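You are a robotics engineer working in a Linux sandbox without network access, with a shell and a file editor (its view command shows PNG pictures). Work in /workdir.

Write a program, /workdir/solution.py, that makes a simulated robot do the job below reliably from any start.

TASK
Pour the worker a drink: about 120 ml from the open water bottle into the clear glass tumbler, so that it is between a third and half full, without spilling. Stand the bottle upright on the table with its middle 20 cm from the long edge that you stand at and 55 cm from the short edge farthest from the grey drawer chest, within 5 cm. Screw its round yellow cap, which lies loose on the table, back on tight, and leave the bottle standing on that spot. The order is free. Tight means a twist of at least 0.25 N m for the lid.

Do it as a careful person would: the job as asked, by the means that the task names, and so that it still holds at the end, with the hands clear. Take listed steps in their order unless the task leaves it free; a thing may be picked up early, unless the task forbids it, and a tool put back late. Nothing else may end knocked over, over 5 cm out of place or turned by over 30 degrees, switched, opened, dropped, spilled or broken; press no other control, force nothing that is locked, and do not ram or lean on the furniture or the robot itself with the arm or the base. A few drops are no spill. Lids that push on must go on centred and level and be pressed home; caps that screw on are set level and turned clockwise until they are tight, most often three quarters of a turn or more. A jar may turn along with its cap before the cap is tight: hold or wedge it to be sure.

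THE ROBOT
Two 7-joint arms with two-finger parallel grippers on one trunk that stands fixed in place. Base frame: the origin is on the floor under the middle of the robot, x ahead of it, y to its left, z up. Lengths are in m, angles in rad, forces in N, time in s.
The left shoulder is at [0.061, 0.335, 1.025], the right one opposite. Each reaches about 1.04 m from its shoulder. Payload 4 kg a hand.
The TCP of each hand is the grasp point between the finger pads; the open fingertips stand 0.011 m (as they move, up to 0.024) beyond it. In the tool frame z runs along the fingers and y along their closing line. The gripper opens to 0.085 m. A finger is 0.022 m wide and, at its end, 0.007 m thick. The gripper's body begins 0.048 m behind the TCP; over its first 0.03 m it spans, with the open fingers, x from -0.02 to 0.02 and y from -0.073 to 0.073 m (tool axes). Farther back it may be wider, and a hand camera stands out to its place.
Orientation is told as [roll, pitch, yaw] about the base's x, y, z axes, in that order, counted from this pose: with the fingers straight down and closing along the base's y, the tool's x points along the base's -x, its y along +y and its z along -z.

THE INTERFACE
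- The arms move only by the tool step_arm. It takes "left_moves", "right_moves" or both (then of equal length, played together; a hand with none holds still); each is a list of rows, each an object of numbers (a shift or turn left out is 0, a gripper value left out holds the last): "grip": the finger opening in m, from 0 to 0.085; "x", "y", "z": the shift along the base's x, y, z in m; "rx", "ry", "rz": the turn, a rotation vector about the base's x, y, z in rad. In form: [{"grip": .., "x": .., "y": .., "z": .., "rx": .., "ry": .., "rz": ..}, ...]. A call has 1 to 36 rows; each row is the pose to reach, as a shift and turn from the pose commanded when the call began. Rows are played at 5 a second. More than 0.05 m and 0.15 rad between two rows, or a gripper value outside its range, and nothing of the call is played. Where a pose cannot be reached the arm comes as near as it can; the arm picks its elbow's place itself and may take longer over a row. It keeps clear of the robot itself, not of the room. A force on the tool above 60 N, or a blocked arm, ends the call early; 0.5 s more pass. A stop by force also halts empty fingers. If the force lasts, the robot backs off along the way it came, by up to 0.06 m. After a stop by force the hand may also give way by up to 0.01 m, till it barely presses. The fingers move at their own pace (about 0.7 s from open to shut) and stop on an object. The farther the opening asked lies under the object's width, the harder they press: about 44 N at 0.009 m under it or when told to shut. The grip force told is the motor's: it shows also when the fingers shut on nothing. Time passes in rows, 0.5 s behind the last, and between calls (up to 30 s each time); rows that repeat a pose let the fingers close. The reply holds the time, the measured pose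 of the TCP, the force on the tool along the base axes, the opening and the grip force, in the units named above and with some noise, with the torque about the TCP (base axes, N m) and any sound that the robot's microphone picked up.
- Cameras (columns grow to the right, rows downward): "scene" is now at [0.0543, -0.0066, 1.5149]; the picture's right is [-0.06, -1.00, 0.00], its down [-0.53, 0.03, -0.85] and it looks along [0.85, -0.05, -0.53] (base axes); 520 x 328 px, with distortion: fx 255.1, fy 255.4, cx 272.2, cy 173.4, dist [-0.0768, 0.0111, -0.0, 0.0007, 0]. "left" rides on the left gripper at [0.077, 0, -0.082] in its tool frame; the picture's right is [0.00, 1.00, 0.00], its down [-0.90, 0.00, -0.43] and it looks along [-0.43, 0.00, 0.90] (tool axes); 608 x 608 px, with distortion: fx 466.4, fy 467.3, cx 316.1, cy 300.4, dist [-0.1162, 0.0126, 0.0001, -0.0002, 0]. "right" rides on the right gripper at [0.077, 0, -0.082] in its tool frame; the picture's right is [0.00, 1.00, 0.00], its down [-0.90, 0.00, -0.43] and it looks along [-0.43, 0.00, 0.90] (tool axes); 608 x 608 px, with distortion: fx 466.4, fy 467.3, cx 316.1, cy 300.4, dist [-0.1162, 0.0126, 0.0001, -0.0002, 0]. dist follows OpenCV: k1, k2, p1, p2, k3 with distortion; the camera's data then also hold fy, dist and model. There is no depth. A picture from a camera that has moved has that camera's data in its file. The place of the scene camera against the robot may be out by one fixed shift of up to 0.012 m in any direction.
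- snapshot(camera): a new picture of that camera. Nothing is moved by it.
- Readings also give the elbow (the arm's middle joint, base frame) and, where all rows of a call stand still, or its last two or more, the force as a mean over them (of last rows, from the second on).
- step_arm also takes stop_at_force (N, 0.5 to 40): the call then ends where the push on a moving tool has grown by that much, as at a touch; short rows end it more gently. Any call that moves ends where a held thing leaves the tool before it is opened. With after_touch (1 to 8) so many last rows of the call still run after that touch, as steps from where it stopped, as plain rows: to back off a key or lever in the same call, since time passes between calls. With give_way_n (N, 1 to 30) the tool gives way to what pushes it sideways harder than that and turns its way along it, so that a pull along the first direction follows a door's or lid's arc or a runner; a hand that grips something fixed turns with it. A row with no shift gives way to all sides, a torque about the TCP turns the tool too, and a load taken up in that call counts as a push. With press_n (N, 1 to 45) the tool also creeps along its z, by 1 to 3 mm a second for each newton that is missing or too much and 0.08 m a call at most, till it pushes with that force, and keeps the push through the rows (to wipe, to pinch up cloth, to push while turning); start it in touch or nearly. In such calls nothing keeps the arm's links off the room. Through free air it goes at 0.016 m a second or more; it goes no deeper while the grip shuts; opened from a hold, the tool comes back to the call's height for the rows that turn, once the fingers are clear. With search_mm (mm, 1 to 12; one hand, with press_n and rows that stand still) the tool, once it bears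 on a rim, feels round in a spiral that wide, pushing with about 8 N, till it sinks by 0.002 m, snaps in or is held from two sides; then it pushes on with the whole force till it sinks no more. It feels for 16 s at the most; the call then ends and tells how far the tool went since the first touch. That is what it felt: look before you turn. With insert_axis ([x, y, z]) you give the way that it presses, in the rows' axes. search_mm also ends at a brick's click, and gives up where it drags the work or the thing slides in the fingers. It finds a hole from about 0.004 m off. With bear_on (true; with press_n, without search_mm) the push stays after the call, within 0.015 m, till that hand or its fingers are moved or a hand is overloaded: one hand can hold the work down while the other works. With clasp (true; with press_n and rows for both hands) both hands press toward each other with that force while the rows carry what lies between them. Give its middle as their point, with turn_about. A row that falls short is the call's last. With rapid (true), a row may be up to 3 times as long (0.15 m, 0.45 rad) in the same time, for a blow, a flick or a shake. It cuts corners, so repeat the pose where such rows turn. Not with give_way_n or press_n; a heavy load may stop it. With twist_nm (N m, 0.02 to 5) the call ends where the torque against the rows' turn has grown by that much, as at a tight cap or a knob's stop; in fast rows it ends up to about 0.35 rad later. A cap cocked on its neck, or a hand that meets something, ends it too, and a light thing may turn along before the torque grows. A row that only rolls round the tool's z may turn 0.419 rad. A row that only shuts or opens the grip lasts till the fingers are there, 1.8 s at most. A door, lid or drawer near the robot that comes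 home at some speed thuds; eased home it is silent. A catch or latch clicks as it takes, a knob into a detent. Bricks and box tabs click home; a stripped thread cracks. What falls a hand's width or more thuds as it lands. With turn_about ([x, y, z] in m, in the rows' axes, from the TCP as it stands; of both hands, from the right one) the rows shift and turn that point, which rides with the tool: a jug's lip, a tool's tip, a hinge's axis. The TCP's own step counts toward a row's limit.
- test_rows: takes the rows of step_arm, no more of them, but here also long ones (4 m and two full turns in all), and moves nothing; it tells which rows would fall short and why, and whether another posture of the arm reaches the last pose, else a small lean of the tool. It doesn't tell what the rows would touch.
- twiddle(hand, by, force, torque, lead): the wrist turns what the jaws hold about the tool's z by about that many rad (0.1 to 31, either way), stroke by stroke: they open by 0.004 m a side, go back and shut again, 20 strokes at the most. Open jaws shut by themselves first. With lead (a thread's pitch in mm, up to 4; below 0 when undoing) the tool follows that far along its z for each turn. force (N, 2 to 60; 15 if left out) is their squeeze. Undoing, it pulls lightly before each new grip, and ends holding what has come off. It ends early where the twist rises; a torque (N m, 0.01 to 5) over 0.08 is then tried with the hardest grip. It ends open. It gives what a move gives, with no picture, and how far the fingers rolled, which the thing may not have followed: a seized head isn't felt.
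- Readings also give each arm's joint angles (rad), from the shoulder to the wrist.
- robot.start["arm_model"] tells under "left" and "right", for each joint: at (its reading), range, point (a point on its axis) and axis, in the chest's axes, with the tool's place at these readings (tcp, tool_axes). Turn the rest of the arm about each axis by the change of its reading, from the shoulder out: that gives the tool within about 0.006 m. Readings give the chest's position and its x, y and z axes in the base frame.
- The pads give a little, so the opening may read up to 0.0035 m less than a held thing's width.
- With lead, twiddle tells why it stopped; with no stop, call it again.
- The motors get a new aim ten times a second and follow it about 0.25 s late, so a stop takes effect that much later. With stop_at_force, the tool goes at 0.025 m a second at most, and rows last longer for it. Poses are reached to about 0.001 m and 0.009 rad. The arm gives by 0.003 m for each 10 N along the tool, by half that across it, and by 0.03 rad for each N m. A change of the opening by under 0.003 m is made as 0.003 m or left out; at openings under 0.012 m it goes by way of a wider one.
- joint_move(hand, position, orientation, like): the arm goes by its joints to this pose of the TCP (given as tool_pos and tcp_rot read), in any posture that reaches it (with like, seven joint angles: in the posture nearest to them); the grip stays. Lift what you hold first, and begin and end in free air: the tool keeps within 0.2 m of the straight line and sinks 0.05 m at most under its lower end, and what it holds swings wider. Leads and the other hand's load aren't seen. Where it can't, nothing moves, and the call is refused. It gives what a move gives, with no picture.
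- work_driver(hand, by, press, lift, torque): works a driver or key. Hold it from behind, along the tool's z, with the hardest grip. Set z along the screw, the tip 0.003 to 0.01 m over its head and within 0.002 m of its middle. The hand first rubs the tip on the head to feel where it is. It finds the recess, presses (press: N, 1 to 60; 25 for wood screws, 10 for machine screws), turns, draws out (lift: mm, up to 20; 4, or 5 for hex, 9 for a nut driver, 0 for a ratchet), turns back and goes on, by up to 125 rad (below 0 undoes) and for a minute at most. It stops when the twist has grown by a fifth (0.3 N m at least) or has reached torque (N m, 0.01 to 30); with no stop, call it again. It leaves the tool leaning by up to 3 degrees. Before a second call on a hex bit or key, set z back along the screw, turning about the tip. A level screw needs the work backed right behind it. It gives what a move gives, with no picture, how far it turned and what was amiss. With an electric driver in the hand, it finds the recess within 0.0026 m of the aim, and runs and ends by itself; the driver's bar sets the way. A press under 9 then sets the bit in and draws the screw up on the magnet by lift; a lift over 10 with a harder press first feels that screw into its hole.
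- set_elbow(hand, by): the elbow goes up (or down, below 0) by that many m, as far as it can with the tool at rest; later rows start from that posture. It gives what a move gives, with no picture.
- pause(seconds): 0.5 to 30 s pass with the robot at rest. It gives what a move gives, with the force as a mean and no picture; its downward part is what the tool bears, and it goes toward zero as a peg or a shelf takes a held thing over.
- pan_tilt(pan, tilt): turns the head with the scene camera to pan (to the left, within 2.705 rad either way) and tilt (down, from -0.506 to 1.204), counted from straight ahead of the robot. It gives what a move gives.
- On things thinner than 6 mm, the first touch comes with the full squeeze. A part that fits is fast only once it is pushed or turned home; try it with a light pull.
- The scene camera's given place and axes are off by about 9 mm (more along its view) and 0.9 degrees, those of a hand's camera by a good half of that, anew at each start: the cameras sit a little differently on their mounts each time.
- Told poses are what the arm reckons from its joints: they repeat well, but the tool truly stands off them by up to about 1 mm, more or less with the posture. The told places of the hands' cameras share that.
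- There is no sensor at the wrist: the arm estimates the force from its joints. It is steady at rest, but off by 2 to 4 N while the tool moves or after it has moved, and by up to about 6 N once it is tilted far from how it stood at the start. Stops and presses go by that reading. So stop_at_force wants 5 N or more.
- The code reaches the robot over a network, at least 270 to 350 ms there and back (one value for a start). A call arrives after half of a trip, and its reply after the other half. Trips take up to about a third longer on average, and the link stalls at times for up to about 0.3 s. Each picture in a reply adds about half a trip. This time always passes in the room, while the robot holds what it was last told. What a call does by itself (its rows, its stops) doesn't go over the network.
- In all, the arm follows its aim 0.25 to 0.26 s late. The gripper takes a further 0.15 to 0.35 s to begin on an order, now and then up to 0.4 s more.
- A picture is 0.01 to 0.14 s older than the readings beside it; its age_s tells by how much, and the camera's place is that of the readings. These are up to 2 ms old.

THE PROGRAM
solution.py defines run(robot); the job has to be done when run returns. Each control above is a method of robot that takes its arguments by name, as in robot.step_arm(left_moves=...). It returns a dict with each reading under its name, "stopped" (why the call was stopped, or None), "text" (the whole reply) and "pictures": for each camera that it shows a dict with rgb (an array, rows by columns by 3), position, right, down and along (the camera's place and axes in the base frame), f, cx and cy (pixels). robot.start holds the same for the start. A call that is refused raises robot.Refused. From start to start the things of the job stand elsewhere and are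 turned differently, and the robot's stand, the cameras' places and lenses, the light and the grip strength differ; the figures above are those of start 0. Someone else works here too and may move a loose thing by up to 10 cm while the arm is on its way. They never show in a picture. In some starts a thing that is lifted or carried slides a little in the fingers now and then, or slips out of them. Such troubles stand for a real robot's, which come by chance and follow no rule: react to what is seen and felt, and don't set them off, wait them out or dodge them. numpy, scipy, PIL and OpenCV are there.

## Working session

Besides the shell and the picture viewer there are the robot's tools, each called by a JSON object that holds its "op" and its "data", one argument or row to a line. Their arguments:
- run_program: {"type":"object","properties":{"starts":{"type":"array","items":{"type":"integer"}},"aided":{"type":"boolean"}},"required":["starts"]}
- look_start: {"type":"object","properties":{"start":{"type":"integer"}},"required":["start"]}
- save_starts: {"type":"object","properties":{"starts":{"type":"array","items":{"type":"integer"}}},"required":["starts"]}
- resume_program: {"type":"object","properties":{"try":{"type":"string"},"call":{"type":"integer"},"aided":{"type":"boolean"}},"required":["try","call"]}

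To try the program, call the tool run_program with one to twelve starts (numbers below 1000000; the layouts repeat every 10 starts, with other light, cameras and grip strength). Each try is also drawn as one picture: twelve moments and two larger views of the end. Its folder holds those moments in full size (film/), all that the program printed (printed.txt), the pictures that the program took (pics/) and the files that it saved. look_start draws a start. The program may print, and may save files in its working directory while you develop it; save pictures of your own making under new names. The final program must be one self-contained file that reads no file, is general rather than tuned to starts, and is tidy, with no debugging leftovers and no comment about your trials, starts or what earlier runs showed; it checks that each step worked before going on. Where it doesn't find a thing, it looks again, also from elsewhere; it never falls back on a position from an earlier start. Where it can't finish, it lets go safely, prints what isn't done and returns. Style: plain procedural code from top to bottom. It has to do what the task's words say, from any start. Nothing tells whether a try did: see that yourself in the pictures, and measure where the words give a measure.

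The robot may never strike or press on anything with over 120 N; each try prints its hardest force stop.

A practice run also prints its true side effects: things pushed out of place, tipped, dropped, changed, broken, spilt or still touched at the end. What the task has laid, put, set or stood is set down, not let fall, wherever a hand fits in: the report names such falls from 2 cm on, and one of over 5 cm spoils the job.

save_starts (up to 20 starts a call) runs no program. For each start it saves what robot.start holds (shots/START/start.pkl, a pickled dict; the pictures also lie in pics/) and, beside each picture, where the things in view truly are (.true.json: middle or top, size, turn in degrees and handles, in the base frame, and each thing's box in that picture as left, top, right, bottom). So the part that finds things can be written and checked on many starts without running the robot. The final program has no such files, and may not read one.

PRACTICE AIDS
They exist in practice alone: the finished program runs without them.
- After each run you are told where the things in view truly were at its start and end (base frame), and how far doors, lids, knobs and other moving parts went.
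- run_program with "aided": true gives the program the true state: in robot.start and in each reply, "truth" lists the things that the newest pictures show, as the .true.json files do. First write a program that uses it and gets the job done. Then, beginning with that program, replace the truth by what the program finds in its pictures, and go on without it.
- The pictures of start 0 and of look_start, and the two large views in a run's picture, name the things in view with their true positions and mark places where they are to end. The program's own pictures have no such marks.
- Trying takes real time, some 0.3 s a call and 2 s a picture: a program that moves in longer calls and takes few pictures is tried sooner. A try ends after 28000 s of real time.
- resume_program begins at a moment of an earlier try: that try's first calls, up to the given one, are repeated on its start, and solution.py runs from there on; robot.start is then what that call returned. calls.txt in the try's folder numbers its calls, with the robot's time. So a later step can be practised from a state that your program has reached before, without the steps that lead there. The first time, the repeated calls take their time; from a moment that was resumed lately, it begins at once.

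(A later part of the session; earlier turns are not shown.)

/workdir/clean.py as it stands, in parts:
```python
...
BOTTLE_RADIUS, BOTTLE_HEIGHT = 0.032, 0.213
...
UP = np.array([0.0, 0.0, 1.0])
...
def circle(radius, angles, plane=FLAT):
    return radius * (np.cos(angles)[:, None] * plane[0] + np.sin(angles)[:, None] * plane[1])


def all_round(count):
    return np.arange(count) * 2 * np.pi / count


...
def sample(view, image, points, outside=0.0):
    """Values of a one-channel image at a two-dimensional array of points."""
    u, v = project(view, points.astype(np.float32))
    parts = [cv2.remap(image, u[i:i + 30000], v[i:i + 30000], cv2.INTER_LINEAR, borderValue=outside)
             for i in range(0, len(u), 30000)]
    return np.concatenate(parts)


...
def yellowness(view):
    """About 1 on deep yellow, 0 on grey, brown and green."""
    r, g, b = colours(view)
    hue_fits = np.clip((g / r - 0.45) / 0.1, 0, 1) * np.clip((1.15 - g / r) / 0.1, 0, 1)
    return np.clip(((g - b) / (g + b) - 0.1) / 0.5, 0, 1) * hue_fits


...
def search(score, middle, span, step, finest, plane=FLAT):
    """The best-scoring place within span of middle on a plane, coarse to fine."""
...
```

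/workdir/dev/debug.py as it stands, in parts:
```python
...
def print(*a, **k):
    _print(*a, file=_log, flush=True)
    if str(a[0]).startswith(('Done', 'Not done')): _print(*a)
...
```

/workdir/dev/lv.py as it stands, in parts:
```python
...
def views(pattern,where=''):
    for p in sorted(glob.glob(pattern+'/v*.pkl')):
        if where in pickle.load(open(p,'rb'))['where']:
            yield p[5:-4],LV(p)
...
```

```bash
cd /workdir && cat dev/s.py dev/e8.py; grep -n "DROPPED" runs/021_start29/log.txt; wc -l runs/021_start29/log.txt; cat runs/021_start29/printed.txt | tail -5; ls runs/021_start29 | grep -v '^v'
```

```text
# compact log: python3 dev/s.py RUN [from_view] [to_view] [m]  (m: with moves)
import sys,re
run=sys.argv[1]; a=int(sys.argv[2]) if len(sys.argv)>2 else 0; b=int(sys.argv[3]) if len(sys.argv)>3 else 999; moves='m' in sys.argv[4:]
n=0; out=[]
for l in open(run+'/log.txt'):
    l=re.sub(r'np.float(32|64)\(([^)]*)\)',r'\2',l.rstrip()); l=l.replace('array(','').replace('])',']'); l=re.sub(r'(\d\.\d{4})\d+',r'\1',l); l=re.sub(r' +',' ',l).replace(', 0.75 ]',']').replace(', ',',')
    if l.startswith('LOOK'):
        n=int(l[6:9])
        if a<=n<=b:
            p=l.split(' ',6); w=p[3].split('/')[-1]
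            want='l' if 'cap' in w else 'w' if 'bottle' in w or 'neck' in w else 't' if 'glass' in w else ''
            tr=' '.join(m.group(0) for m in re.finditer(r"\('(.)',.*?\)",p[6]) if m.group(1) in want or (w=='look_round'))
            out.append('\n%s %s %s %s %s'%(p[1],p[2][0],w,p[5] if p[5]!='0.0' else '',tr.replace("'",'')))
    elif a<=n<=b:
        if l.startswith(' ='):
            if 'pour_once' in out[-1:][0:1].__str__() and ('find_glass' in l or 'find_ring' in l): out[-1]+=''; continue
            out[-1:]=[(out[-1] if out else '')+l.replace('find_','')]
        elif 'STOP' in l or 'heard' in l or moves or not l.startswith(' '):
            p=l.split(' ')
            if l.startswith(' '): p[3]='/'.join(p[3].split('/')[-2:])
            out.append('\n '+re.sub(r' q\[.*?\]','',' '.join(p))[:260])
print(''.join(out))

_LAY = {0:(0.714,-0.185),1:(0.655,-0.247),2:(0.701,-0.227),3:(0.708,-0.262),4:(0.729,-0.269),5:(0.702,-0.18),6:(0.68,-0.129),7:(0.613,-0.33),8:(0.69,-0.19),9:(0.615,-0.17)}
_run = run
def run(robot):
    t = [t for t in robot.start['truth'] if t['name'] == 'tumbler'][0]['centre']
    lay = min(_LAY, key=lambda k: apart(np.array(_LAY[k]), t[:2])); _D['lay'] = lay
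    print('# SCENARIO', lay)
    _run(robot)
_SHIFT = {}
_OLD = {0: dict(bottle=(0.07, 0.07), cap=(-0.06, -0.07), glass=(0.0, -0.1)),
          1: dict(bottle=(0.1, 0.0), cap=(0.0, 0.1), glass=(0.07, 0.07)),
          2: dict(bottle=(-0.02, -0.09), cap=(0.08, -0.05), glass=(-0.09, 0.03)),
          6: dict(bottle=(-0.08, 0.05), cap=(-0.09, 0.03), glass=(0.09, -0.04))}
_fetch = fetch_cap
def fetch_cap(job):
    if not _D.get('f'):
        _D['f'] = 1
        if _D['lay'] in _SHIFT: job.cap = job.cap + [*_SHIFT[_D['lay']]['cap'], 0]
        pass
    _fetch(job)
_pour = pour
def pour(job):
    if _D['lay'] in _SHIFT: job.glass = job.glass + [*_SHIFT[_D['lay']]['glass'], 0]
    _pour(job)
_grasp = grasp_bottle
def grasp_bottle(job, hand):
    if _D['lay'] in _SHIFT and not _D.get(hand):
        _D[hand] = 1; job.bottle = job.bottle + [*_SHIFT[_D['lay']]['bottle'], 0]
    _grasp(job, hand)
_neck = sight_neck
def sight_neck(job):
    foot = _neck(job)
    if not _D.get('n1') and foot is not None and _D['lay'] in (0, 1, 2, 3, 9, 6):
        _D['n1'] = 1; job.bottle = foot
        off = {0: (0, 0, 0.02), 1: (0.002, 0, 0.004), 2: (0, 0.003, 0.01), 3: (-0.002, -0.002, 0.004), 9: (0.001, 0.001, 0.015), 6: (0.008, -0.008, 0.02)}[_D['lay']]
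        p, ax = cap_pose(foot + CAP_ON_RIM * UP, hanging_hand(0, 0, CAMERA_AHEAD), job.cap_hold)
        move_exactly(job, 'left', p + off, ax); set_grip(job, 'left', 0.04)
        print('# DROPPED', off)
    return foot
443:# DROPPED (0.001, 0.001, 0.015)
685 runs/021_start29/log.txt
Not done: screw the cap on, stand the bottle on its spot (the bottle could not be grasped).
calls.txt
film
film.png
log.txt
pics
printed.txt
solution.py
```

```bash
cd /workdir && python3 dev/s.py runs/021_start29 87 200 | cut -c1-230 | head -120
```

```text
v087 l sight_neck  (w,[0.679,0.313,0.857],0,89.0) = ring ([0.678 ,0.3142,0.9505],0.8857) = calibrate [0.6774 0.3142 0.9505] ('mount',[-1.882 ,0.9262,-8.5656,0.1039,-0.4196,0.2355])
 # DROPPED (0.001,0.001,0.015)
v088 l retake_cap  (l,[0.683,0.314,0.964],28,-94.0) = retake_cap False 5.21s = seat_cap False 29.23s
v089 r bottle_secure  (w,[0.679,0.313,0.879],0,89.0) = label_top (-0.0025,0.3923)
v090 r bottle_secure  (w,[0.685,0.279,0.88],0,87.0) = label_top (-0.0040,0.3948)
v091 r bottle_secure  (w,[0.69,0.246,0.879],1,85.0) = label_top (-0.0020,0.3932)
v092 r bottle_secure  (w,[0.696,0.211,0.88],0,84.0) = label_top (-0.0039,0.3801)
v093 r bottle_secure  (w,[0.702,0.178,0.88],0,82.0) = label_top (-0.0025,0.3871)
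v094 r bottle_secure  (w,[0.709,0.144,0.879],0,80.0) = label_top (-0.0029,0.4000)
v095 l look_from_three_sides   = caps [([0.5701,0.423 ,0.766 ],0.4652),([0.6052,0.3797,0.766 ],0.4458)]
v096 l look_from_three_sides   = caps [([0.6646,0.408 ,0.766 ],0.3871),([0.6035,0.3794,0.766 ],0.3653)]
v097 l look_from_three_sides   = caps [([0.6049,0.3815,0.766 ],0.7868),([0.6515,0.4013,0.766 ],0.3941)]
 # sight_cap False cap [0.6049 0.3815 0.766 ] top [ 0.002 -0.009 1. ] hold None
v098 l look_from_three_sides   = caps [([0.4922,0.3989,0.766 ],0.4839),([0.518 ,0.4461,0.766 ],0.4432)]
v099 l look_from_three_sides   = caps [([0.4935,0.4026,0.766 ],0.4470),([0.6552,0.3977,0.766 ],0.3975)]
v100 l look_from_three_sides   = caps [([0.6066,0.3858,0.766 ],0.4009),([0.6584,0.3956,0.766 ],0.3898)]
 # sight_cap False cap None top [ 0.002 -0.009 1. ] hold None
v101 l look_round  (w,[0.708,0.144,0.856],0,80.0) (t,[0.615,-0.17,0.796],0,-35.0) (l,[0.711,0.145,0.964],24,-105.0)
v102 r look_round  (w,[0.708,0.144,0.856],0,80.0) (t,[0.615,-0.17,0.796],0,-35.0) (l,[0.711,0.145,0.964],24,-105.0) = caps [([0.4939,0.3976,0.766 ],0.6048),([0.9278,0.5774,0.766 ],0.5273)] = caps [([ 0.9564,-0.4773,0.766 ],0.6245)
v103 l look_round  (w,[0.708,0.144,0.856],0,80.0) (t,[0.615,-0.17,0.796],0,-35.0) (l,[0.711,0.145,0.964],24,-105.0)
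v104 r look_round  (w,[0.708,0.144,0.856],0,80.0) (t,[0.615,-0.17,0.796],0,-35.0) (l,[0.711,0.145,0.964],24,-105.0) = caps [([0.892 ,0.1258,0.766 ],0.6128),([0.6595,0.3934,0.766 ],0.4158)] = caps [([ 0.9549,-0.4789,0.766 ],0.6232)
v105 l look_round  (w,[0.708,0.144,0.856],0,80.0) (t,[0.615,-0.17,0.796],0,-35.0)
v106 r look_round  (w,[0.708,0.144,0.856],0,80.0) (t,[0.615,-0.17,0.796],0,-35.0) (l,[0.711,0.145,0.964],24,-105.0) = caps [([0.9074,0.9107,0.766 ],0.6364),([0.8162,0.9081,0.766 ],0.6230)] = caps [([0.8908,0.3285,0.766 ],0.6290),(
v107 l look_round  (w,[0.708,0.144,0.856],0,80.0) (t,[0.615,-0.17,0.796],0,-35.0) (l,[0.711,0.145,0.964],24,-105.0)
v108 r look_round  (w,[0.708,0.144,0.856],0,80.0) (t,[0.615,-0.17,0.796],0,-35.0) (l,[0.711,0.145,0.964],24,-105.0) = caps [([0.9411,0.0457,0.766 ],0.7268),([0.4923,0.3957,0.766 ],0.6372)] = caps [([ 0.9538,-0.4756,0.766 ],0.6406)
v109 l sight_bottle  (w,[0.708,0.144,0.856],0,80.0) = bottle ([0.7054,0.1461],1.0513)
v110 l sight_bottle  (w,[0.708,0.144,0.856],0,80.0) = bottle ([0.7049,0.1451],1.6231)
v111 l grasp_bottle  (w,[0.708,0.145,0.857],0,85.0) = label_top (1.6632e-08,0.3961)
v112 l bottle_secure  (w,[0.708,0.145,0.881],0,85.0) = label_top (-4.5778e-09,0.4000)
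v113 l bottle_secure  (w,[0.688,0.117,0.881],0,85.0) = label_top (2.6521e-08,0.3942)
v114 l bottle_secure  (w,[0.667,0.088,0.877],1,88.0) = label_top (-0.0069,0.3966)
v115 l bottle_secure  (w,[0.646,0.06,0.877],1,88.0) = label_top (3.7609e-09,0.3968)
v116 l bottle_secure  (w,[0.626,0.033,0.876],1,88.0) = label_top (-0.0010,0.3941)
v117 l sight_bottle  (w,[0.629,0.032,0.856],0,88.0) = bottle ([0.6266,0.0342],1.5188)
v118 l sight_bottle  (w,[0.629,0.032,0.856],0,88.0) = bottle ([0.6266,0.0342],1.5794)
v119 l grasp_bottle  (w,[0.629,0.032,0.856],0,88.0) = label_top (-0.0004,0.4000)
v120 l bottle_secure  (w,[0.629,0.032,0.857],0,90.0) = label_top (-0.0270,0.2627)
v121 l sight_bottle  (w,[0.629,0.032,0.856],0,90.0) = bottle ([0.6265,0.0341],1.1331)
v122 l sight_bottle  (w,[0.629,0.032,0.856],0,90.0) = bottle ([0.626 ,0.0341],1.5736)
v123 l sight_bottle  (w,[0.629,0.032,0.856],0,90.0) = bottle ([0.6268,0.0341],1.1691)
v124 l sight_bottle  (w,[0.629,0.032,0.856],0,90.0) = bottle ([0.6258,0.0341],1.4094)
v125 l sight_bottle  (w,[0.629,0.032,0.856],0,90.0) = bottle ([0.6263,0.0346],1.1494)
v126 l sight_bottle  (w,[0.629,0.032,0.856],0,90.0) = bottle ([0.6258,0.0341],1.5739)
v127 l sight_bottle  (w,[0.629,0.032,0.856],0,90.0) = bottle ([0.6265,0.0344],1.1655)
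v128 l sight_bottle  (w,[0.629,0.032,0.856],0,90.0) = bottle ([0.6255,0.0339],1.5457)
v129 l sight_bottle  (w,[0.629,0.032,0.856],0,90.0) = bottle ([0.6265,0.0346],1.1370)
v130 l sight_bottle  (w,[0.629,0.032,0.856],0,90.0) = bottle ([0.6255,0.0341],1.4937)
v131 l sight_bottle  (w,[0.629,0.032,0.856],0,90.0) = bottle ([0.626 ,0.0339],1.1523)
v132 l sight_bottle  (w,[0.629,0.032,0.856],0,90.0) = bottle ([0.6255,0.0339],1.5653)
v133 l sight_bottle  (w,[0.629,0.032,0.856],0,90.0) = bottle ([0.6263,0.0339],1.1465)
v134 l sight_bottle  (w,[0.629,0.032,0.856],0,90.0) = bottle ([0.6258,0.0339],1.5823)
v135 l sight_bottle  (w,[0.629,0.032,0.856],0,90.0) = bottle ([0.6265,0.0339],1.1530)
v136 l sight_bottle  (w,[0.629,0.032,0.856],0,90.0) = bottle ([0.6255,0.0339],1.5518)
 Not done: screw the cap on,stand the bottle on its spot (the bottle could not be grasped).
```

View /workdir/runs/021_start29/film.png

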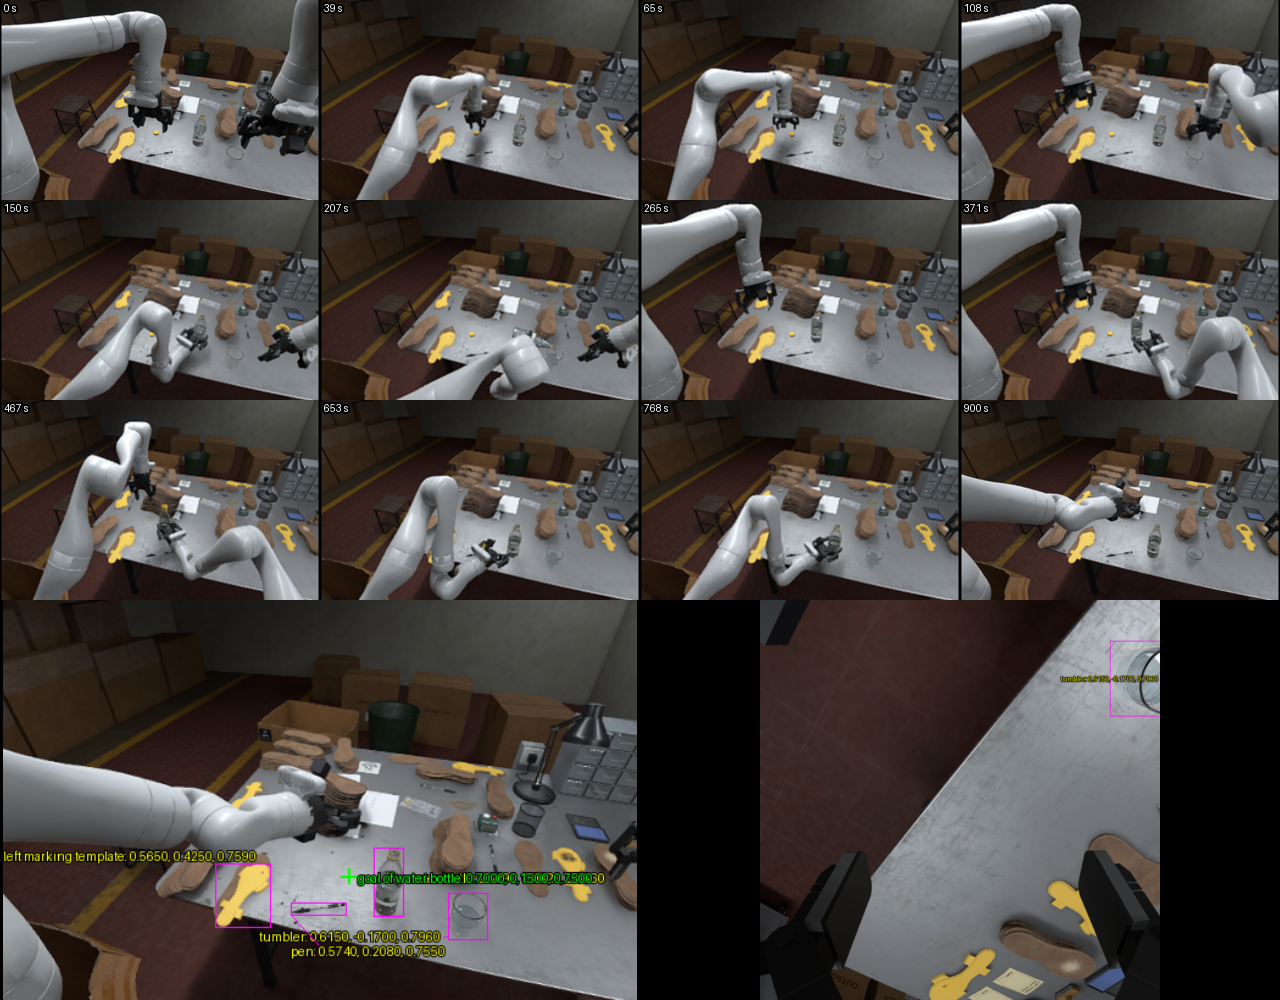

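```bash
cd /workdir && sed -n 440,452p runs/021_start29/log.txt | cut -c1-260; cat dev/lv.py | head -40; python3 -c "
import cv2,numpy as np
a=cv2.imread('runs/021_start29/v088.png') if __import__('os').path.exists('runs/021_start29/v088.png') else None
print(None if a is None else a.shape)
"; ls runs/021_start29 | grep v08; cat src/b_vision.py | sed -n 1,140p
```

```text
   451.3 l cap_bottle/seat_cap/sight_neck/move_exactly/move  p[0.6783, 0.3161, 1.0038] F[-0.5, 2.2, 1.6] T0.09 o0.0315 g28.9 q[0.2, 0.8, 0.5, 0.8, -0.4, 1.6, 0.2]  
   452.4 l cap_bottle/seat_cap/sight_neck/move_exactly/move  p[0.6786, 0.3151, 1.0053] F[1.1, 0.9, 0.8] T0.12 o0.0315 g29.5 q[0.2, 0.8, 0.5, 0.8, -0.4, 1.6, 0.2]  
   454.4 l cap_bottle/seat_cap/sight_neck/set_grip  p[0.6786, 0.3151, 1.0052] F[-0.1, 0.8, 0.0] T0.06 o0.0403 g0.0 q[0.2, 0.8, 0.5, 0.8, -0.4, 1.6, 0.1]  
# DROPPED (0.001, 0.001, 0.015)
   456.4 l cap_bottle/seat_cap/retake_cap/set_grip  p[0.6785, 0.315, 1.0053] F[0.2, 0.8, 0.1] T0.08 o0.0563 g0.1 q[0.2, 0.8, 0.5, 0.8, -0.4, 1.6, 0.1]  
   457.4 l cap_bottle/seat_cap/retake_cap/move  p[0.6766, 0.3137, 1.0096] F[-0.9, 1.7, -2.5] T-0.04 o0.0563 g0.0 q[0.2, 0.8, 0.5, 0.8, -0.4, 1.6, 0.2]  
LOOK v088 left cap_bottle/seat_cap/retake_cap tilt 0.0 [('w', [0.679, 0.313, 0.857], 0, 89.0), ('t', [0.615, -0.17, 0.796], 0, -35.0), ('l', [0.683, 0.314, 0.964], 28, -94.0)]
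    = retake_cap False  5.21s
    = seat_cap False  29.23s
   459.2 l cap_bottle/move  p[0.6767, 0.3139, 1.0396] F[-1.1, 0.9, -1.8] T-0.08 o0.0563 g0.0 q[0.2, 0.8, 0.5, 0.7, -0.4, 1.7, 0.1]  
   460.8 r cap_bottle/put_bottle/carry_bottle/carry_through/move  p[0.6789, 0.3138, 0.8574] F[-2.2, 0.4, -1.9] T0.2 o0.0563 g13.1 q[0.7, 1.4, -0.2, 1.2, 0.1, -1.0, 0.2]  
LOOK v089 right cap_bottle/put_bottle/carry_bottle/carry_through/bottle_secure tilt 0.0 [('w', [0.679, 0.313, 0.879], 0, 89.0), ('t', [0.615, -0.17, 0.796], 0, -35.0), ('l', [0.683, 0.315, 0.986], 28, -94.0)]
    = find_label_top (np.float64(-0.0025000042553225688), 0.39232054352760315)  
exec(open('/workdir/src/a_head.py').read()+open('/workdir/src/b_vision.py').read())
import pickle, glob
np.set_printoptions(precision=4,suppress=True,linewidth=200)
def LV(p):
    p=p.replace('.pkl','')
    m=pickle.load(open(p+'.pkl','rb')); m['rgb']=cv2.imread(p+'.png')[...,::-1].copy()
    return make_view(m,m['mount'])
def views(pattern,where=''):
    for p in sorted(glob.glob(pattern+'/v*.pkl')):
        if where in pickle.load(open(p,'rb'))['where']:
            yield p[5:-4],LV(p)
def top(v,x0=0.45,x1=1.15,y0=-0.45,y1=0.75,pitch=0.001,z=0.75):
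    X,Y=np.meshgrid(np.arange(x1,x0,-pitch),np.arange(y1,y0,-pitch),indexing='ij')
    P=np.dstack([X,Y,np.full_like(X,z)])
    return np.dstack([sample(v,np.ascontiguousarray(v.picture['rgb'][...,c]).astype(np.float32),P) for c in (2,1,0)]).astype(np.uint8)
def unroll(v,glass,img,levels,angles,d):
    sp=circle(1,bearing(glass,v.eye)+angles)
    return sample(v,img,glass+levels[:,None,None]*UP+(bore(levels)[:,None,None]-d)*sp)
(608, 608, 3)
v080.pkl
v080.png
v081.pkl
v081.png
v082.pkl
v082.png
v083.pkl
v083.png
v084.pkl
v084.png
v085.pkl
v085.png
v086.pkl
v086.png
v087.pkl
v087.png
v088.pkl
v088.png
v089.pkl
v089.png

# ---------------------------------------------------------------- pictures

def make_view(picture, mount):
    """A picture with its camera, corrected by the mount's shift and turn."""
    axes = np.column_stack([picture['right'], picture['down'], picture['along']])
    return SimpleNamespace(
        picture=picture,
        eye=np.asarray(picture['position']) + axes @ mount[:3],
        axes=axes @ turn(mount[3:]))


def project(view, points):
    lens = view.picture
    k1, k2, p1, p2, k3 = (float(k) for k in lens['dist'])
    local = (points - view.eye.astype(points.dtype)) @ view.axes.astype(points.dtype)
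    depth = np.maximum(local[..., 2], 1e-3)
    x, y = np.clip(local[..., 0] / depth, -1.2, 1.2), np.clip(local[..., 1] / depth, -1.2, 1.2)
    r2 = x * x + y * y
    scale = 1 + r2 * (k1 + r2 * (k2 + r2 * k3))
    u = x * scale + 2 * p1 * x * y + p2 * (r2 + 2 * x * x)
    v = y * scale + 2 * p2 * x * y + p1 * (r2 + 2 * y * y)
    return float(lens['f']) * u + float(lens['cx']), float(lens['fy']) * v + float(lens['cy'])


def along_sight(view, point, height):
    """The point at another height that this camera sees in the same place."""
    return view.eye + (point - view.eye) * (height - view.eye[2]) / (point[2] - view.eye[2])


def triangulate(sightings):
    """The point nearest to the lines of sight; each sighting is a view and a point found in it."""
    across = [plane_across(point - view.eye) for view, point in sightings]
    offsets = [plane @ point for plane, (_, point) in zip(across, sightings)]
    return np.linalg.lstsq(np.vstack(across), np.concatenate(offsets), rcond=None)[0]


def sample(view, image, points, outside=0.0):
    """Values of a one-channel image at a two-dimensional array of points."""
    u, v = project(view, points.astype(np.float32))
    parts = [cv2.remap(image, u[i:i + 30000], v[i:i + 30000], cv2.INTER_LINEAR, borderValue=outside)
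             for i in range(0, len(u), 30000)]
    return np.concatenate(parts)


def colours(view, blur=0.7):
    """Red, green and blue, balanced so that the table top is grey."""
    rgb = cv2.GaussianBlur(np.asarray(view.picture['rgb'], np.float32), (0, 0), blur) + 6
    some = rgb[::6, ::6].reshape(-1, 3)
    grey = some[(some[:, 1] > np.median(some[:, 1])) & (some.max(axis=1) < 1.35 * some.min(axis=1))]
    if len(grey) > 100:
        rgb /= np.median(grey / grey[:, 1:2], axis=0)
    return cv2.split(rgb)


def disc(size):
    return cv2.getStructuringElement(cv2.MORPH_ELLIPSE, (size, size))


def yellowness(view):
    """About 1 on deep yellow, 0 on grey, brown and green."""
    r, g, b = colours(view)
    hue_fits = np.clip((g / r - 0.45) / 0.1, 0, 1) * np.clip((1.15 - g / r) / 0.1, 0, 1)
    return np.clip(((g - b) / (g + b) - 0.1) / 0.5, 0, 1) * hue_fits


def coloured_lines(view):
    """How much yellower and how much greener than their surroundings narrow stripes are."""
    r, g, b = np.log(colours(view, 0.9))
    yellow = cv2.morphologyEx(g - b, cv2.MORPH_TOPHAT, disc(21)) * (r > g)
    green = g - 0.6 * r - 0.4 * b
    return np.clip(yellow / 0.35, 0, 1), np.sqrt(np.clip((green - 0.01) / 0.15, 0, 1))


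def dark_lines(view):
    """Near 1 on thin lines that are darker than both their sides."""
    grey = sum(colours(view)) / 3
    filled = cv2.morphologyEx(grey, cv2.MORPH_CLOSE, disc(13))
    return np.sqrt(np.clip((1 - grey / filled - 0.04) / 0.6, 0, 1))


def bare_table(view):
    """1 where the picture is bright and grey like the table top."""
    r, g, b = colours(view, 1.0)
    bright = g > 0.4 * np.percentile(g, 85)
    return (bright & (np.hypot(np.log(r / g), np.log(b / g)) < 0.17)).astype(np.float32)


def search(score, middle, span, step, finest, plane=FLAT):
    """The best-scoring place within span of middle on a plane, coarse to fine."""
    while True:
        ticks = np.arange(-round(span / step), round(span / step) + 1) * step
        a, b = (t.reshape(-1, 1, 1) for t in np.meshgrid(ticks, ticks))
        places = (middle + a * plane[0] + b * plane[1]).astype(np.float32)
        scores = np.concatenate([score(places[i:i + 8000]) for i in range(0, len(places), 8000)])
        middle = places[np.argmax(scores), 0].astype(float)
        if step <= finest:
            return middle, float(scores.max())
        span, step = 1.5 * step, step / 4


# ---------------------------------------------------------------- finding things

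# The least quality of a find that counts.
GLASS_SEEN, BOTTLE_SEEN, LABEL_SEEN, CAP_SEEN, RING_SEEN, WATER_SEEN = 0.3, 0.45, 0.2, 0.7, 0.3, 0.025


def best_find(finds, enough):
    """Of places with their qualities the best place, or None if none is good enough."""
    return max([(None, enough), *finds], key=lambda find: find[1])[0]


def find_front_edge(view):
    """A point of the table's near long edge and the direction from it into the table."""
    table = bare_table(view)
    best = (0.0, None, None)
    offsets = np.arange(-0.25, 0.45, 0.003)
    lengths = np.linspace(-0.22, 0.22, 60)
    for yaw in np.radians(np.arange(-15, 15.1, 0.5)):
        inward, along = heading(yaw), heading(yaw + np.pi / 2)
        lines = on_table(view.eye) + offsets[:, None, None] * inward + lengths[None, :, None] * along
        share = sample(view, table, lines, 0.5).mean(axis=1)
        step = np.convolve(share, np.r_[np.ones(4), -np.ones(4)] / 4, 'valid')
        i = np.argmax(step)
        if step[i] > best[0]:
            best = (step[i], on_table(view.eye) + (offsets[i + 3] + 0.0015) * inward, inward)
    return best[1:] if best[0] > 0.4 else None


def find_left_edge(view, front, inward):
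    """The corner where the table's left short edge meets its near long edge."""
    table = bare_table(view)
    along = np.cross(UP, inward)
    offsets = (view.eye - front) @ along + np.arange(-0.3, 0.55, 0.003)
    depths = np.linspace(0.03, 0.45, 70)
    lines = front + offsets[:, None, None] * along + depths[None, :, None] * inward
    share = sample(view, table, lines, 0.3).mean(axis=1)
    step = np.convolve(share, np.r_[-np.ones(12) / 12, np.ones(4) / 4], 'valid')
    i = np.argmax(step)
    if step[i] < 0.4 or share[i + 6:i + 16].mean() > 0.25:
```

```bash
cd /workdir && python3 - <<'E'
exec(open('dev/lv.py').read())
ims=[]
for n,v in views('runs/02[01]*','retake_cap'):
    im=v.picture['rgb'][...,::-1].copy()
    cv2.putText(im,n,(5,20),0,0.6,(0,255,0),2)
    ims.append(cv2.resize(im,(400,400)))
    print(n)
while len(ims)%3: ims.append(np.zeros_like(ims[0]))
cv2.imwrite('/tmp/a.png',np.vstack([np.hstack(ims[i:i+3]) for i in range(0,len(ims),3)]))
E
for r in runs/021*; do echo $r; grep -A12 DROPPED $r/log.txt | grep -E "LOOK|= retake|= seat" | cut -c1-220; done; sed -n 140,309p src/b_vision.py
```

```text
020_start0/v088
020_start16/v114
020_start23/v090
020_start29/v087
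020_start32/v081
020_start41/v089
021_start0/v092
021_start16/v072
021_start23/v076
021_start29/v088
021_start32/v078
021_start41/v105
runs/021_start0
LOOK v092 left cap_bottle/seat_cap/retake_cap tilt 0.0 [('w', [0.682, 0.239, 0.856], 0, 159.0), ('t', [0.714, -0.185, 0.796], 0, -122.0), ('l', [0.684, 0.243, 0.964], 29, -83.0)]
runs/021_start16
LOOK v072 left cap_bottle/seat_cap/retake_cap tilt 0.0 [('w', [0.684, 0.293, 0.857], 1, 121.0), ('t', [0.68, -0.129, 0.796], 0, -80.0), ('l', [0.768, 0.25, 0.756], 180, 166.0)]
    = retake_cap False  4.77s
    = seat_cap False  28.59s
LOOK v073 right cap_bottle/put_bottle/carry_bottle/carry_through/bottle_secure tilt 0.0 [('w', [0.683, 0.293, 0.883], 1, 121.0), ('t', [0.68, -0.129, 0.796], 0, -80.0), ('l', [0.768, 0.25, 0.756], 180, 166.0)]
LOOK v074 right cap_bottle/put_bottle/carry_bottle/carry_through/bottle_secure tilt 0.0 [('w', [0.696, 0.263, 0.884], 1, 119.0), ('t', [0.68, -0.129, 0.796], 0, -80.0), ('l', [0.768, 0.25, 0.756], 180, 166.0)]
runs/021_start23
LOOK v076 left cap_bottle/seat_cap/retake_cap tilt 0.0 [('w', [0.683, 0.252, 0.857], 0, 156.0), ('t', [0.708, -0.262, 0.796], 0, -158.0), ('l', [0.645, 0.206, 0.859], 155, 41.0)]
    = retake_cap False  5.95s
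    = seat_cap False  29.40s
LOOK v077 right cap_bottle/put_bottle/carry_bottle/carry_through/bottle_secure tilt 0.0 [('w', [0.683, 0.252, 0.88], 0, 156.0), ('t', [0.708, -0.262, 0.796], 0, -158.0), ('l', [0.644, 0.206, 0.882], 155, 41.0)]
LOOK v078 right cap_bottle/put_bottle/carry_bottle/carry_through/bottle_secure tilt 0.0 [('w', [0.698, 0.222, 0.88], 0, 154.0), ('t', [0.708, -0.262, 0.796], 0, -158.0), ('l', [0.658, 0.178, 0.882], 155, 38.0)]
runs/021_start29
LOOK v088 left cap_bottle/seat_cap/retake_cap tilt 0.0 [('w', [0.679, 0.313, 0.857], 0, 89.0), ('t', [0.615, -0.17, 0.796], 0, -35.0), ('l', [0.683, 0.314, 0.964], 28, -94.0)]
    = retake_cap False  5.21s
    = seat_cap False  29.23s
LOOK v089 right cap_bottle/put_bottle/carry_bottle/carry_through/bottle_secure tilt 0.0 [('w', [0.679, 0.313, 0.879], 0, 89.0), ('t', [0.615, -0.17, 0.796], 0, -35.0), ('l', [0.683, 0.315, 0.986], 28, -94.0)]
LOOK v090 right cap_bottle/put_bottle/carry_bottle/carry_through/bottle_secure tilt 0.0 [('w', [0.685, 0.279, 0.88], 0, 87.0), ('t', [0.615, -0.17, 0.796], 0, -35.0), ('l', [0.689, 0.281, 0.987], 28, -95.0)]
runs/021_start32
LOOK v078 left cap_bottle/seat_cap/retake_cap tilt 0.0 [('w', [0.681, 0.251, 0.857], 0, -152.0), ('t', [0.701, -0.227, 0.796], 0, -118.0), ('l', [0.681, 0.255, 0.966], 16, -88.0)]
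runs/021_start41
LOOK v105 left cap_bottle/seat_cap/retake_cap tilt 0.0 [('w', [0.68, 0.283, 0.857], 1, 120.0), ('t', [0.655, -0.247, 0.796], 0, 76.0), ('l', [0.677, 0.283, 0.963], 1, -81.0)]
    if step[i] < 0.4 or share[i + 6:i + 16].mean() > 0.25:
        return None
    return front + (offsets[i + 3] + 0.0015) * along


def find_glass(view, near, span):
    """The tumbler's foot, from the dark line of its rim."""
    lines = dark_lines(view)
    lift = (GLASS_HEIGHT - 0.001) * UP

    def score(places):
        angles = all_round(24 if len(places) > 2000 else 72)
        on, inside, outside = (sample(view, lines, places + lift + circle(GLASS_RADIUS + d, angles))
                               for d in (0, -0.006, 0.006))
        ridge = np.clip(on - np.maximum(inside, outside), 0, 1)
        return np.sqrt(ridge + 0.02).mean(axis=1) ** 2

    return search(score, near, span, 0.002, 0.0002)


def find_bottle(view, near, span):
    """The standing bottle's foot, from the yellow on its neck and the green lines of its label."""
    yellow, green = coloured_lines(view)
    front = bearing(near, view.eye) + np.linspace(-1.2, 1.2, 13)
    label = circle(BOTTLE_RADIUS, front)

    def green_at(places, height):
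        return sample(view, green, places + label + height * UP)

    def score(places):
        top = green_at(places, LABEL_TOP) - green_at(places, LABEL_TOP + 0.004)
        bottom = green_at(places, LABEL_BOTTOM + 0.0015) - green_at(places, LABEL_BOTTOM - 0.003)
        neck = places + (RING_HEIGHT - 0.0015) * UP
        ring = (sample(view, yellow, neck + circle(RING_RADIUS, front))
                - sample(view, yellow, neck + circle(RING_RADIUS + 0.0055, front) - 0.004 * UP))
        parts = np.clip([top.mean(axis=1), bottom.mean(axis=1), ring.mean(axis=1)], 0, 1)
        return parts.sum(axis=0) - 0.8 * parts.max(axis=0)

    close, anywhere = (search(score, near, reach, 0.002, 0.0005) for reach in (0.014, span))
    return close if close[1] > max(0.65 * anywhere[1], BOTTLE_SEEN) else anywhere


def find_label_top(view, foot, axes):
    """How far a held bottle has slid along its axis, from the dark green line on top of its label."""
    r, g, _ = np.log(colours(view, 1.5))
    green = g - 1.3 * r
    axis = axes[:, 0]
    arc = circle(BOTTLE_RADIUS, np.linspace(-0.6, 0.6, 25), np.array([-axes[:, 2], axes[:, 1]]))

    def score(places):
        on, above, below = (sample(view, green, places + arc + d * axis) for d in (0, 0.0025, -0.0025))
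        return np.clip(on - np.maximum(above, below), 0, 0.4).mean(axis=1)

    place, quality = search(score, foot + (LABEL_TOP - 0.01) * axis, 0.024, 0.0005, 0.0005, axes.T[:2])
    return (place - foot) @ axis - LABEL_TOP, quality


def cap_outline(view, middle, axis):
    """Points along the cap's outline as this camera sees it, and the outward directions there."""
    sight = middle - view.eye
    distance = np.linalg.norm(sight)
    plane = plane_across(sight)
    rim = circle(CAP_RADIUS - CAP_ROUNDING, all_round(48), plane_across(axis))
    rims = np.concatenate([rim + side * (CAP_HEIGHT / 2 - CAP_ROUNDING) * axis for side in (1, -1)])
    drawn = rims @ plane.T / (1 + rims @ sight / distance ** 2)[:, None]
    hull = cv2.convexHull(drawn.astype(np.float32))[:, 0]
    hull = np.vstack([hull, hull[:1]])
    way = np.r_[0, np.cumsum(np.linalg.norm(np.diff(hull, axis=0), axis=1))]
    points = np.column_stack([np.interp(np.arange(48) * way[-1] / 48, way, column) for column in hull.T]) @ plane
    outward = np.cross(np.roll(points, -1, axis=0) - np.roll(points, 1, axis=0), sight)
    outward *= np.sign(np.sum(outward * points)) / np.linalg.norm(outward, axis=1, keepdims=True)
    return points, outward


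def fit_outline(view, yellow, near, outline, outward, span, plane):
    """The place at which this outline best bounds something yellow."""
    gaps = 0.0003 + np.array([1, 2]) * np.linalg.norm(near - view.eye) / view.picture['f']

    def score(places):
        steps = [sample(view, yellow, places + outline - gap * outward)
                 - sample(view, yellow, places + outline + gap * outward, 1.0) for gap in gaps]
        return np.tanh(np.clip(steps, 0, 1) / 0.25).mean(axis=(0, 2))

    return search(score, near, span, 0.001, 0.0001, plane)


def fit_cap(view, yellow, near, axis, span):
    """The middle, at the same height as near, of a cap with this axis."""
    return fit_outline(view, yellow, near, *cap_outline(view, near, axis), span, FLAT)


def fit_flat_cap(view, near, span):
    return fit_cap(view, yellowness(view), near, UP, span)


def resting_height(axis):
    """How high the middle of a cap is that lies flat or stands on edge."""
    return CAP_HEIGHT / 2 if abs(axis[2]) > 0.5 else CAP_RADIUS


def fit_resting_cap(views, middles, yaws, span):
    """The axis, upright or level at one of the yaws, that fits these views best, and each view's fit."""
    yellows = [yellowness(view) for view in views]

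    def fits(axis):
        return axis, [fit_cap(view, yellow, along_sight(view, middle, TABLE_Z + resting_height(axis)), axis, span)
                      for view, yellow, middle in zip(views, yellows, middles)]

    return max(map(fits, [UP] + [heading(yaw) for yaw in yaws]), key=lambda fit: sum(q for _, q in fit[1]))


def find_caps(view, near, span):
    """The middles of yellow patches, each with how well it fits a cap lying flat or standing on edge."""
    pitch = 0.001
    x, y = np.meshgrid(*[np.arange(-span, span, pitch)] * 2)
    plane = on_table(near) + np.dstack([x, y, np.full_like(x, 0.01)])
    yellow = cv2.morphologyEx(sample(view, yellowness(view), plane), cv2.MORPH_CLOSE, disc(27))
    patch = cv2.GaussianBlur(yellow, (0, 0), 0.011 / pitch) - cv2.GaussianBlur(yellow, (0, 0), 0.02 / pitch)
    peaks = np.argwhere((patch == cv2.dilate(patch, np.ones((25, 25)))) & (patch > 0.03))
    peaks = sorted(map(tuple, peaks), key=lambda peak: -patch[peak])[:10]
    return [fit_resting_cap([view], [plane[peak]], all_round(24)[:12], 0.01)[1][0] for peak in peaks]


def hollowness(view, middle):
    """How much darker than its rim the far side of a flat cap's upper face is."""
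    green = np.log(colours(view)[1])
    face = middle + CAP_HEIGHT / 2 * UP
    far = bearing(view.eye, middle) + np.linspace(-1.0, 1.0, 21)
    rim, inside = (sample(view, green, face + np.array([circle(radius, far) for radius in radii]))
                   for radii in ((0.0143, 0.015), (0.0115, 0.0125)))
    return float(np.median(rim.max(axis=0) - inside.mean(axis=0)))


def find_ring(view, near, span, plane, angles):
    """The middle of the yellow ring on the bottle's neck, from its outer edge at these angles."""
    axis = np.cross(plane[0], plane[1])
    sight = near - view.eye
    outward = circle(1, angles, plane)
    away = (outward @ sight > 0) == (axis @ sight < 0)
    outline = RING_RADIUS * outward + np.where(away, 0.0015, -0.0015)[:, None] * axis
    return fit_outline(view, yellowness(view), near, outline, outward, span, plane)


def bore(level):
    share = (level - GLASS_FLOOR) / (GLASS_HEIGHT - GLASS_FLOOR)
    return BORE_AT_FLOOR + share * (BORE_AT_RIM - BORE_AT_FLOOR)


def millilitres(level):
    low, high = BORE_AT_FLOOR, bore(level)
    return 1e6 * np.pi / 3 * (level - GLASS_FLOOR) * (low * low + low * high + high * high)


def find_level(view, glass):
    """Height of the water in the tumbler, from the bluish disc of its surface."""
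    r, g, b = colours(view, 1.0)
    tint = np.log((g + b) / (2 * r))
    levels = np.arange(GLASS_FLOOR, GLASS_HEIGHT - 0.01, 0.00025)
    middles = glass + levels[:, None, None] * UP
    radii = bore(levels)[:, None, None] + GLASS_WALL
    steps = []
    for side in (0, np.pi):
        spokes = circle(1, bearing(glass, view.eye) + side + np.linspace(-0.9, 0.9, 41))
        step = np.mean([sample(view, tint, middles + (radii - d) * spokes)
                        - sample(view, tint, middles + (radii + d) * spokes)
                        for d in (0.001, 0.002, 0.003, 0.004)], axis=0)
        steps.append(np.clip(step, -0.08, 0.08).mean(axis=1))
    contrast = (steps[0] + steps[1] + np.minimum(*steps)) / 3
    best = np.argmax(contrast)
    return levels[best], contrast[best]
```

View /tmp/a.png

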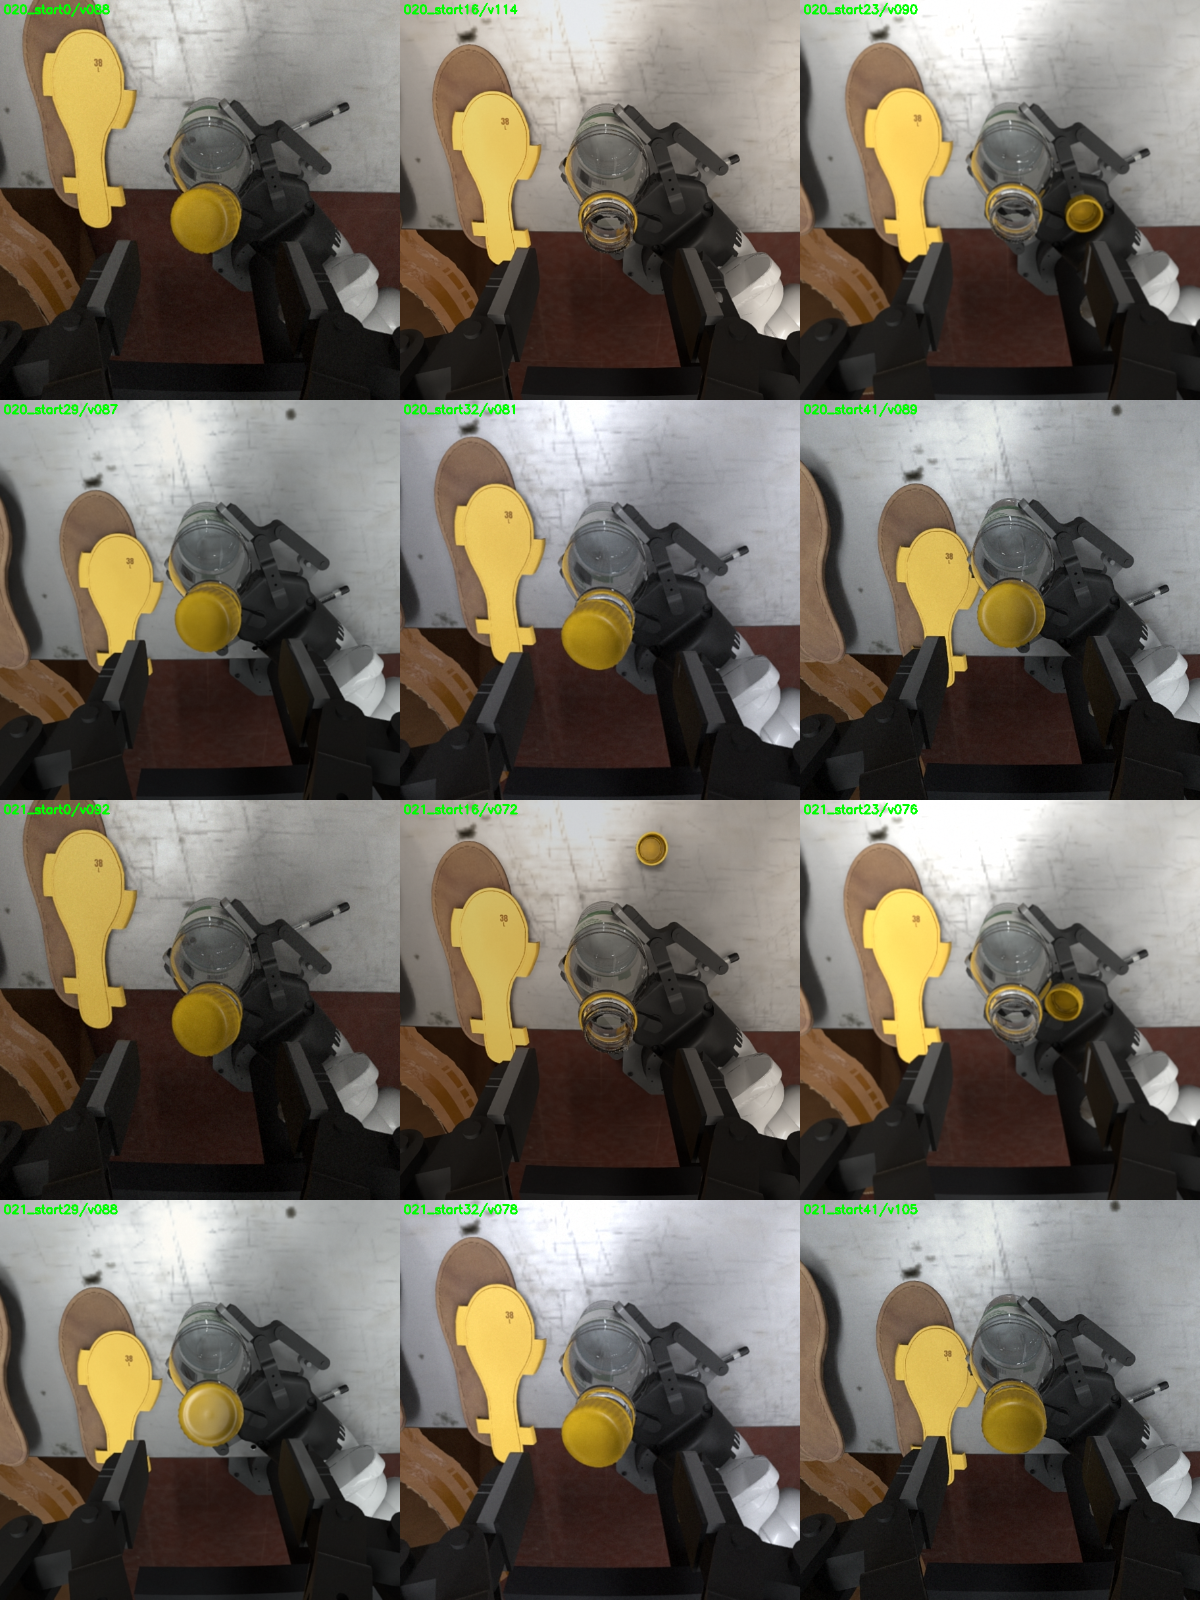

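```bash
cd /workdir && python3 - <<'E'
exec(open('dev/lv.py').read())
import re
for n,v in views('runs/02[01]*','retake_cap'):
    run,vv=n.split('/')
    l=[l for l in open('runs/'+run+'/log.txt') if l.startswith('LOOK '+vv)][0]
    w=np.array(eval(re.search(r"\('w', (\[.*?\])",l).group(1))); w[2]=0.75
    out=[]
    for r in (0.002,0.004,0.006,0.008):
        s=sample(v,yellowness(v),(w+BOTTLE_HEIGHT*UP+circle(r,all_round(24)))[None])
        out.append('%.2f/%.2f'%(s.mean(),np.median(s)))
    print(n,*out)
E
python3 dev/s.py runs/021_start29 119 124 m | cut -c1-200 | head -50
```

```text
020_start0/v088 0.93/0.93 0.96/0.96 0.83/0.92 0.92/0.96
020_start16/v114 0.00/0.00 0.10/0.00 0.07/0.00 0.04/0.00
020_start23/v090 0.00/0.00 0.00/0.00 0.01/0.00 0.05/0.00
020_start29/v087 1.00/1.00 1.00/1.00 0.94/1.00 0.92/1.00
020_start32/v081 1.00/1.00 0.85/1.00 0.95/1.00 0.94/1.00
020_start41/v089 0.83/0.83 0.81/0.82 0.83/0.83 0.82/0.84
021_start0/v092 1.00/1.00 0.94/1.00 0.93/1.00 0.97/1.00
021_start16/v072 0.00/0.00 0.04/0.00 0.06/0.01 0.08/0.00
021_start23/v076 0.00/0.00 0.00/0.00 0.06/0.00 0.03/0.00
021_start29/v088 0.38/0.36 0.32/0.31 0.31/0.31 0.42/0.42
021_start32/v078 1.00/1.00 0.85/1.00 0.94/1.00 0.93/1.00
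021_start41/v105 1.00/1.00 1.00/1.00 0.84/1.00 0.97/1.00

v119 l grasp_bottle  (w,[0.629,0.032,0.856],0,88.0) = label_top (-0.0004,0.4000)
  672.3 l carry_through/move p[0.6279,0.0329,0.8598] F[-1.0,4.9,-0.6] T-0.62 o0.0612 g6.2
v120 l bottle_secure  (w,[0.629,0.032,0.857],0,90.0) = label_top (-0.0270,0.2627)
  673.9 l stand_bottle/move p[0.6278,0.0329,0.8601] F[-1.6,4.3,-0.8] T-0.51 o0.0609 g6.8
  675.9 l release_bottle/set_grip p[0.6276,0.0331,0.8603] F[-0.6,3.0,-0.9] T-0.49 o0.0675 g0.1
  677.9 l release_bottle/set_grip p[0.6276,0.0331,0.8602] F[-0.8,2.8,-0.8] T-0.48 o0.0836 g0.0
  679.9 l release_bottle/move p[0.5701,0.0808,0.8601] F[2.5,2.8,0.1] T-0.53 o0.0840 g0.0
  682.0 l travel/move p[0.5195,0.1247,0.951] F[0.3,2.6,-0.7] T-0.46 o0.0840 g0.1
v121 l sight_bottle  (w,[0.629,0.032,0.856],0,90.0) = bottle ([0.6265,0.0341],1.1331)
  684.7 l travel/move p[0.5649,0.0855,0.8692] F[0.2,2.7,-0.6] T-0.49 o0.0843 g0.0
v122 l sight_bottle  (w,[0.629,0.032,0.856],0,90.0) = bottle ([0.626 ,0.0341],1.5736)
  686.5 l grasp_bottle/move p[0.5788,0.0744,0.8348] F[-0.2,3.9,-0.5] T-0.41 o0.0843 g0.0
  690.1 l grasp_bottle/move p[0.627,0.0324,0.8356] F[0.8,3.9,-1.1] T-0.66 o0.0843 g0.0
  696.5 l squeeze_bottle/set_grip p[0.627,0.0327,0.8353] F[0.9,3.6,-1.2] T-0.61 o0.0721 g28.7
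  698.2 l release_bottle/set_grip p[0.627,0.0327,0.8353] F[0.9,3.6,-1.1] T-0.61 o0.0717 g11.6
  700.4 l release_bottle/set_grip p[0.627,0.0327,0.8353] F[1.1,3.9,-1.1] T-0.68 o0.0819 g0.1
  702.5 l release_bottle/move p[0.5696,0.082,0.836] F[-1.5,2.0,0.3] T-0.19 o0.0823 g0.3
  704.8 l travel/move p[0.5192,0.1234,0.9495] F[-0.1,2.2,-0.8] T-0.26 o0.0829 g0.1
v123 l sight_bottle  (w,[0.629,0.032,0.856],0,90.0) = bottle ([0.6268,0.0341],1.1691)
  707.4 l travel/move p[0.5661,0.0854,0.8703] F[0.3,4.0,-1.2] T-0.54 o0.0829 g0.1
v124 l sight_bottle  (w,[0.629,0.032,0.856],0,90.0) = bottle ([0.6258,0.0341],1.4094)
  709.3 l grasp_bottle/move p[0.5775,0.0744,0.8345] F[-0.4,3.6,-0.7] T-0.32 o0.0833 g0.1
  713.0 l grasp_bottle/move p[0.6283,0.0338,0.8356] F[0.5,3.0,-0.2] T-0.59 o0.0833 g0.1
  719.4 l squeeze_bottle/set_grip p[0.6282,0.034,0.8356] F[0.5,3.0,0.1] T-0.59 o0.0763 g29.7
  725.8 l release_bottle/set_grip p[0.6282,0.0341,0.8356] F[0.5,3.0,0.0] T-0.6 o0.0728 g12.1
  727.8 l release_bottle/set_grip p[0.6282,0.0341,0.8356] F[0.5,2.9,-0.2] T-0.6 o0.0819 g0.1
  729.8 l release_bottle/move p[0.5708,0.082,0.8353] F[-0.5,3.4,-0.2] T-0.45 o0.0823 g0.1
  731.9 l travel/move p[0.5193,0.1251,0.9497] F[1.8,3.2,-2.0] T-0.69 o0.0829 g0.1
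```

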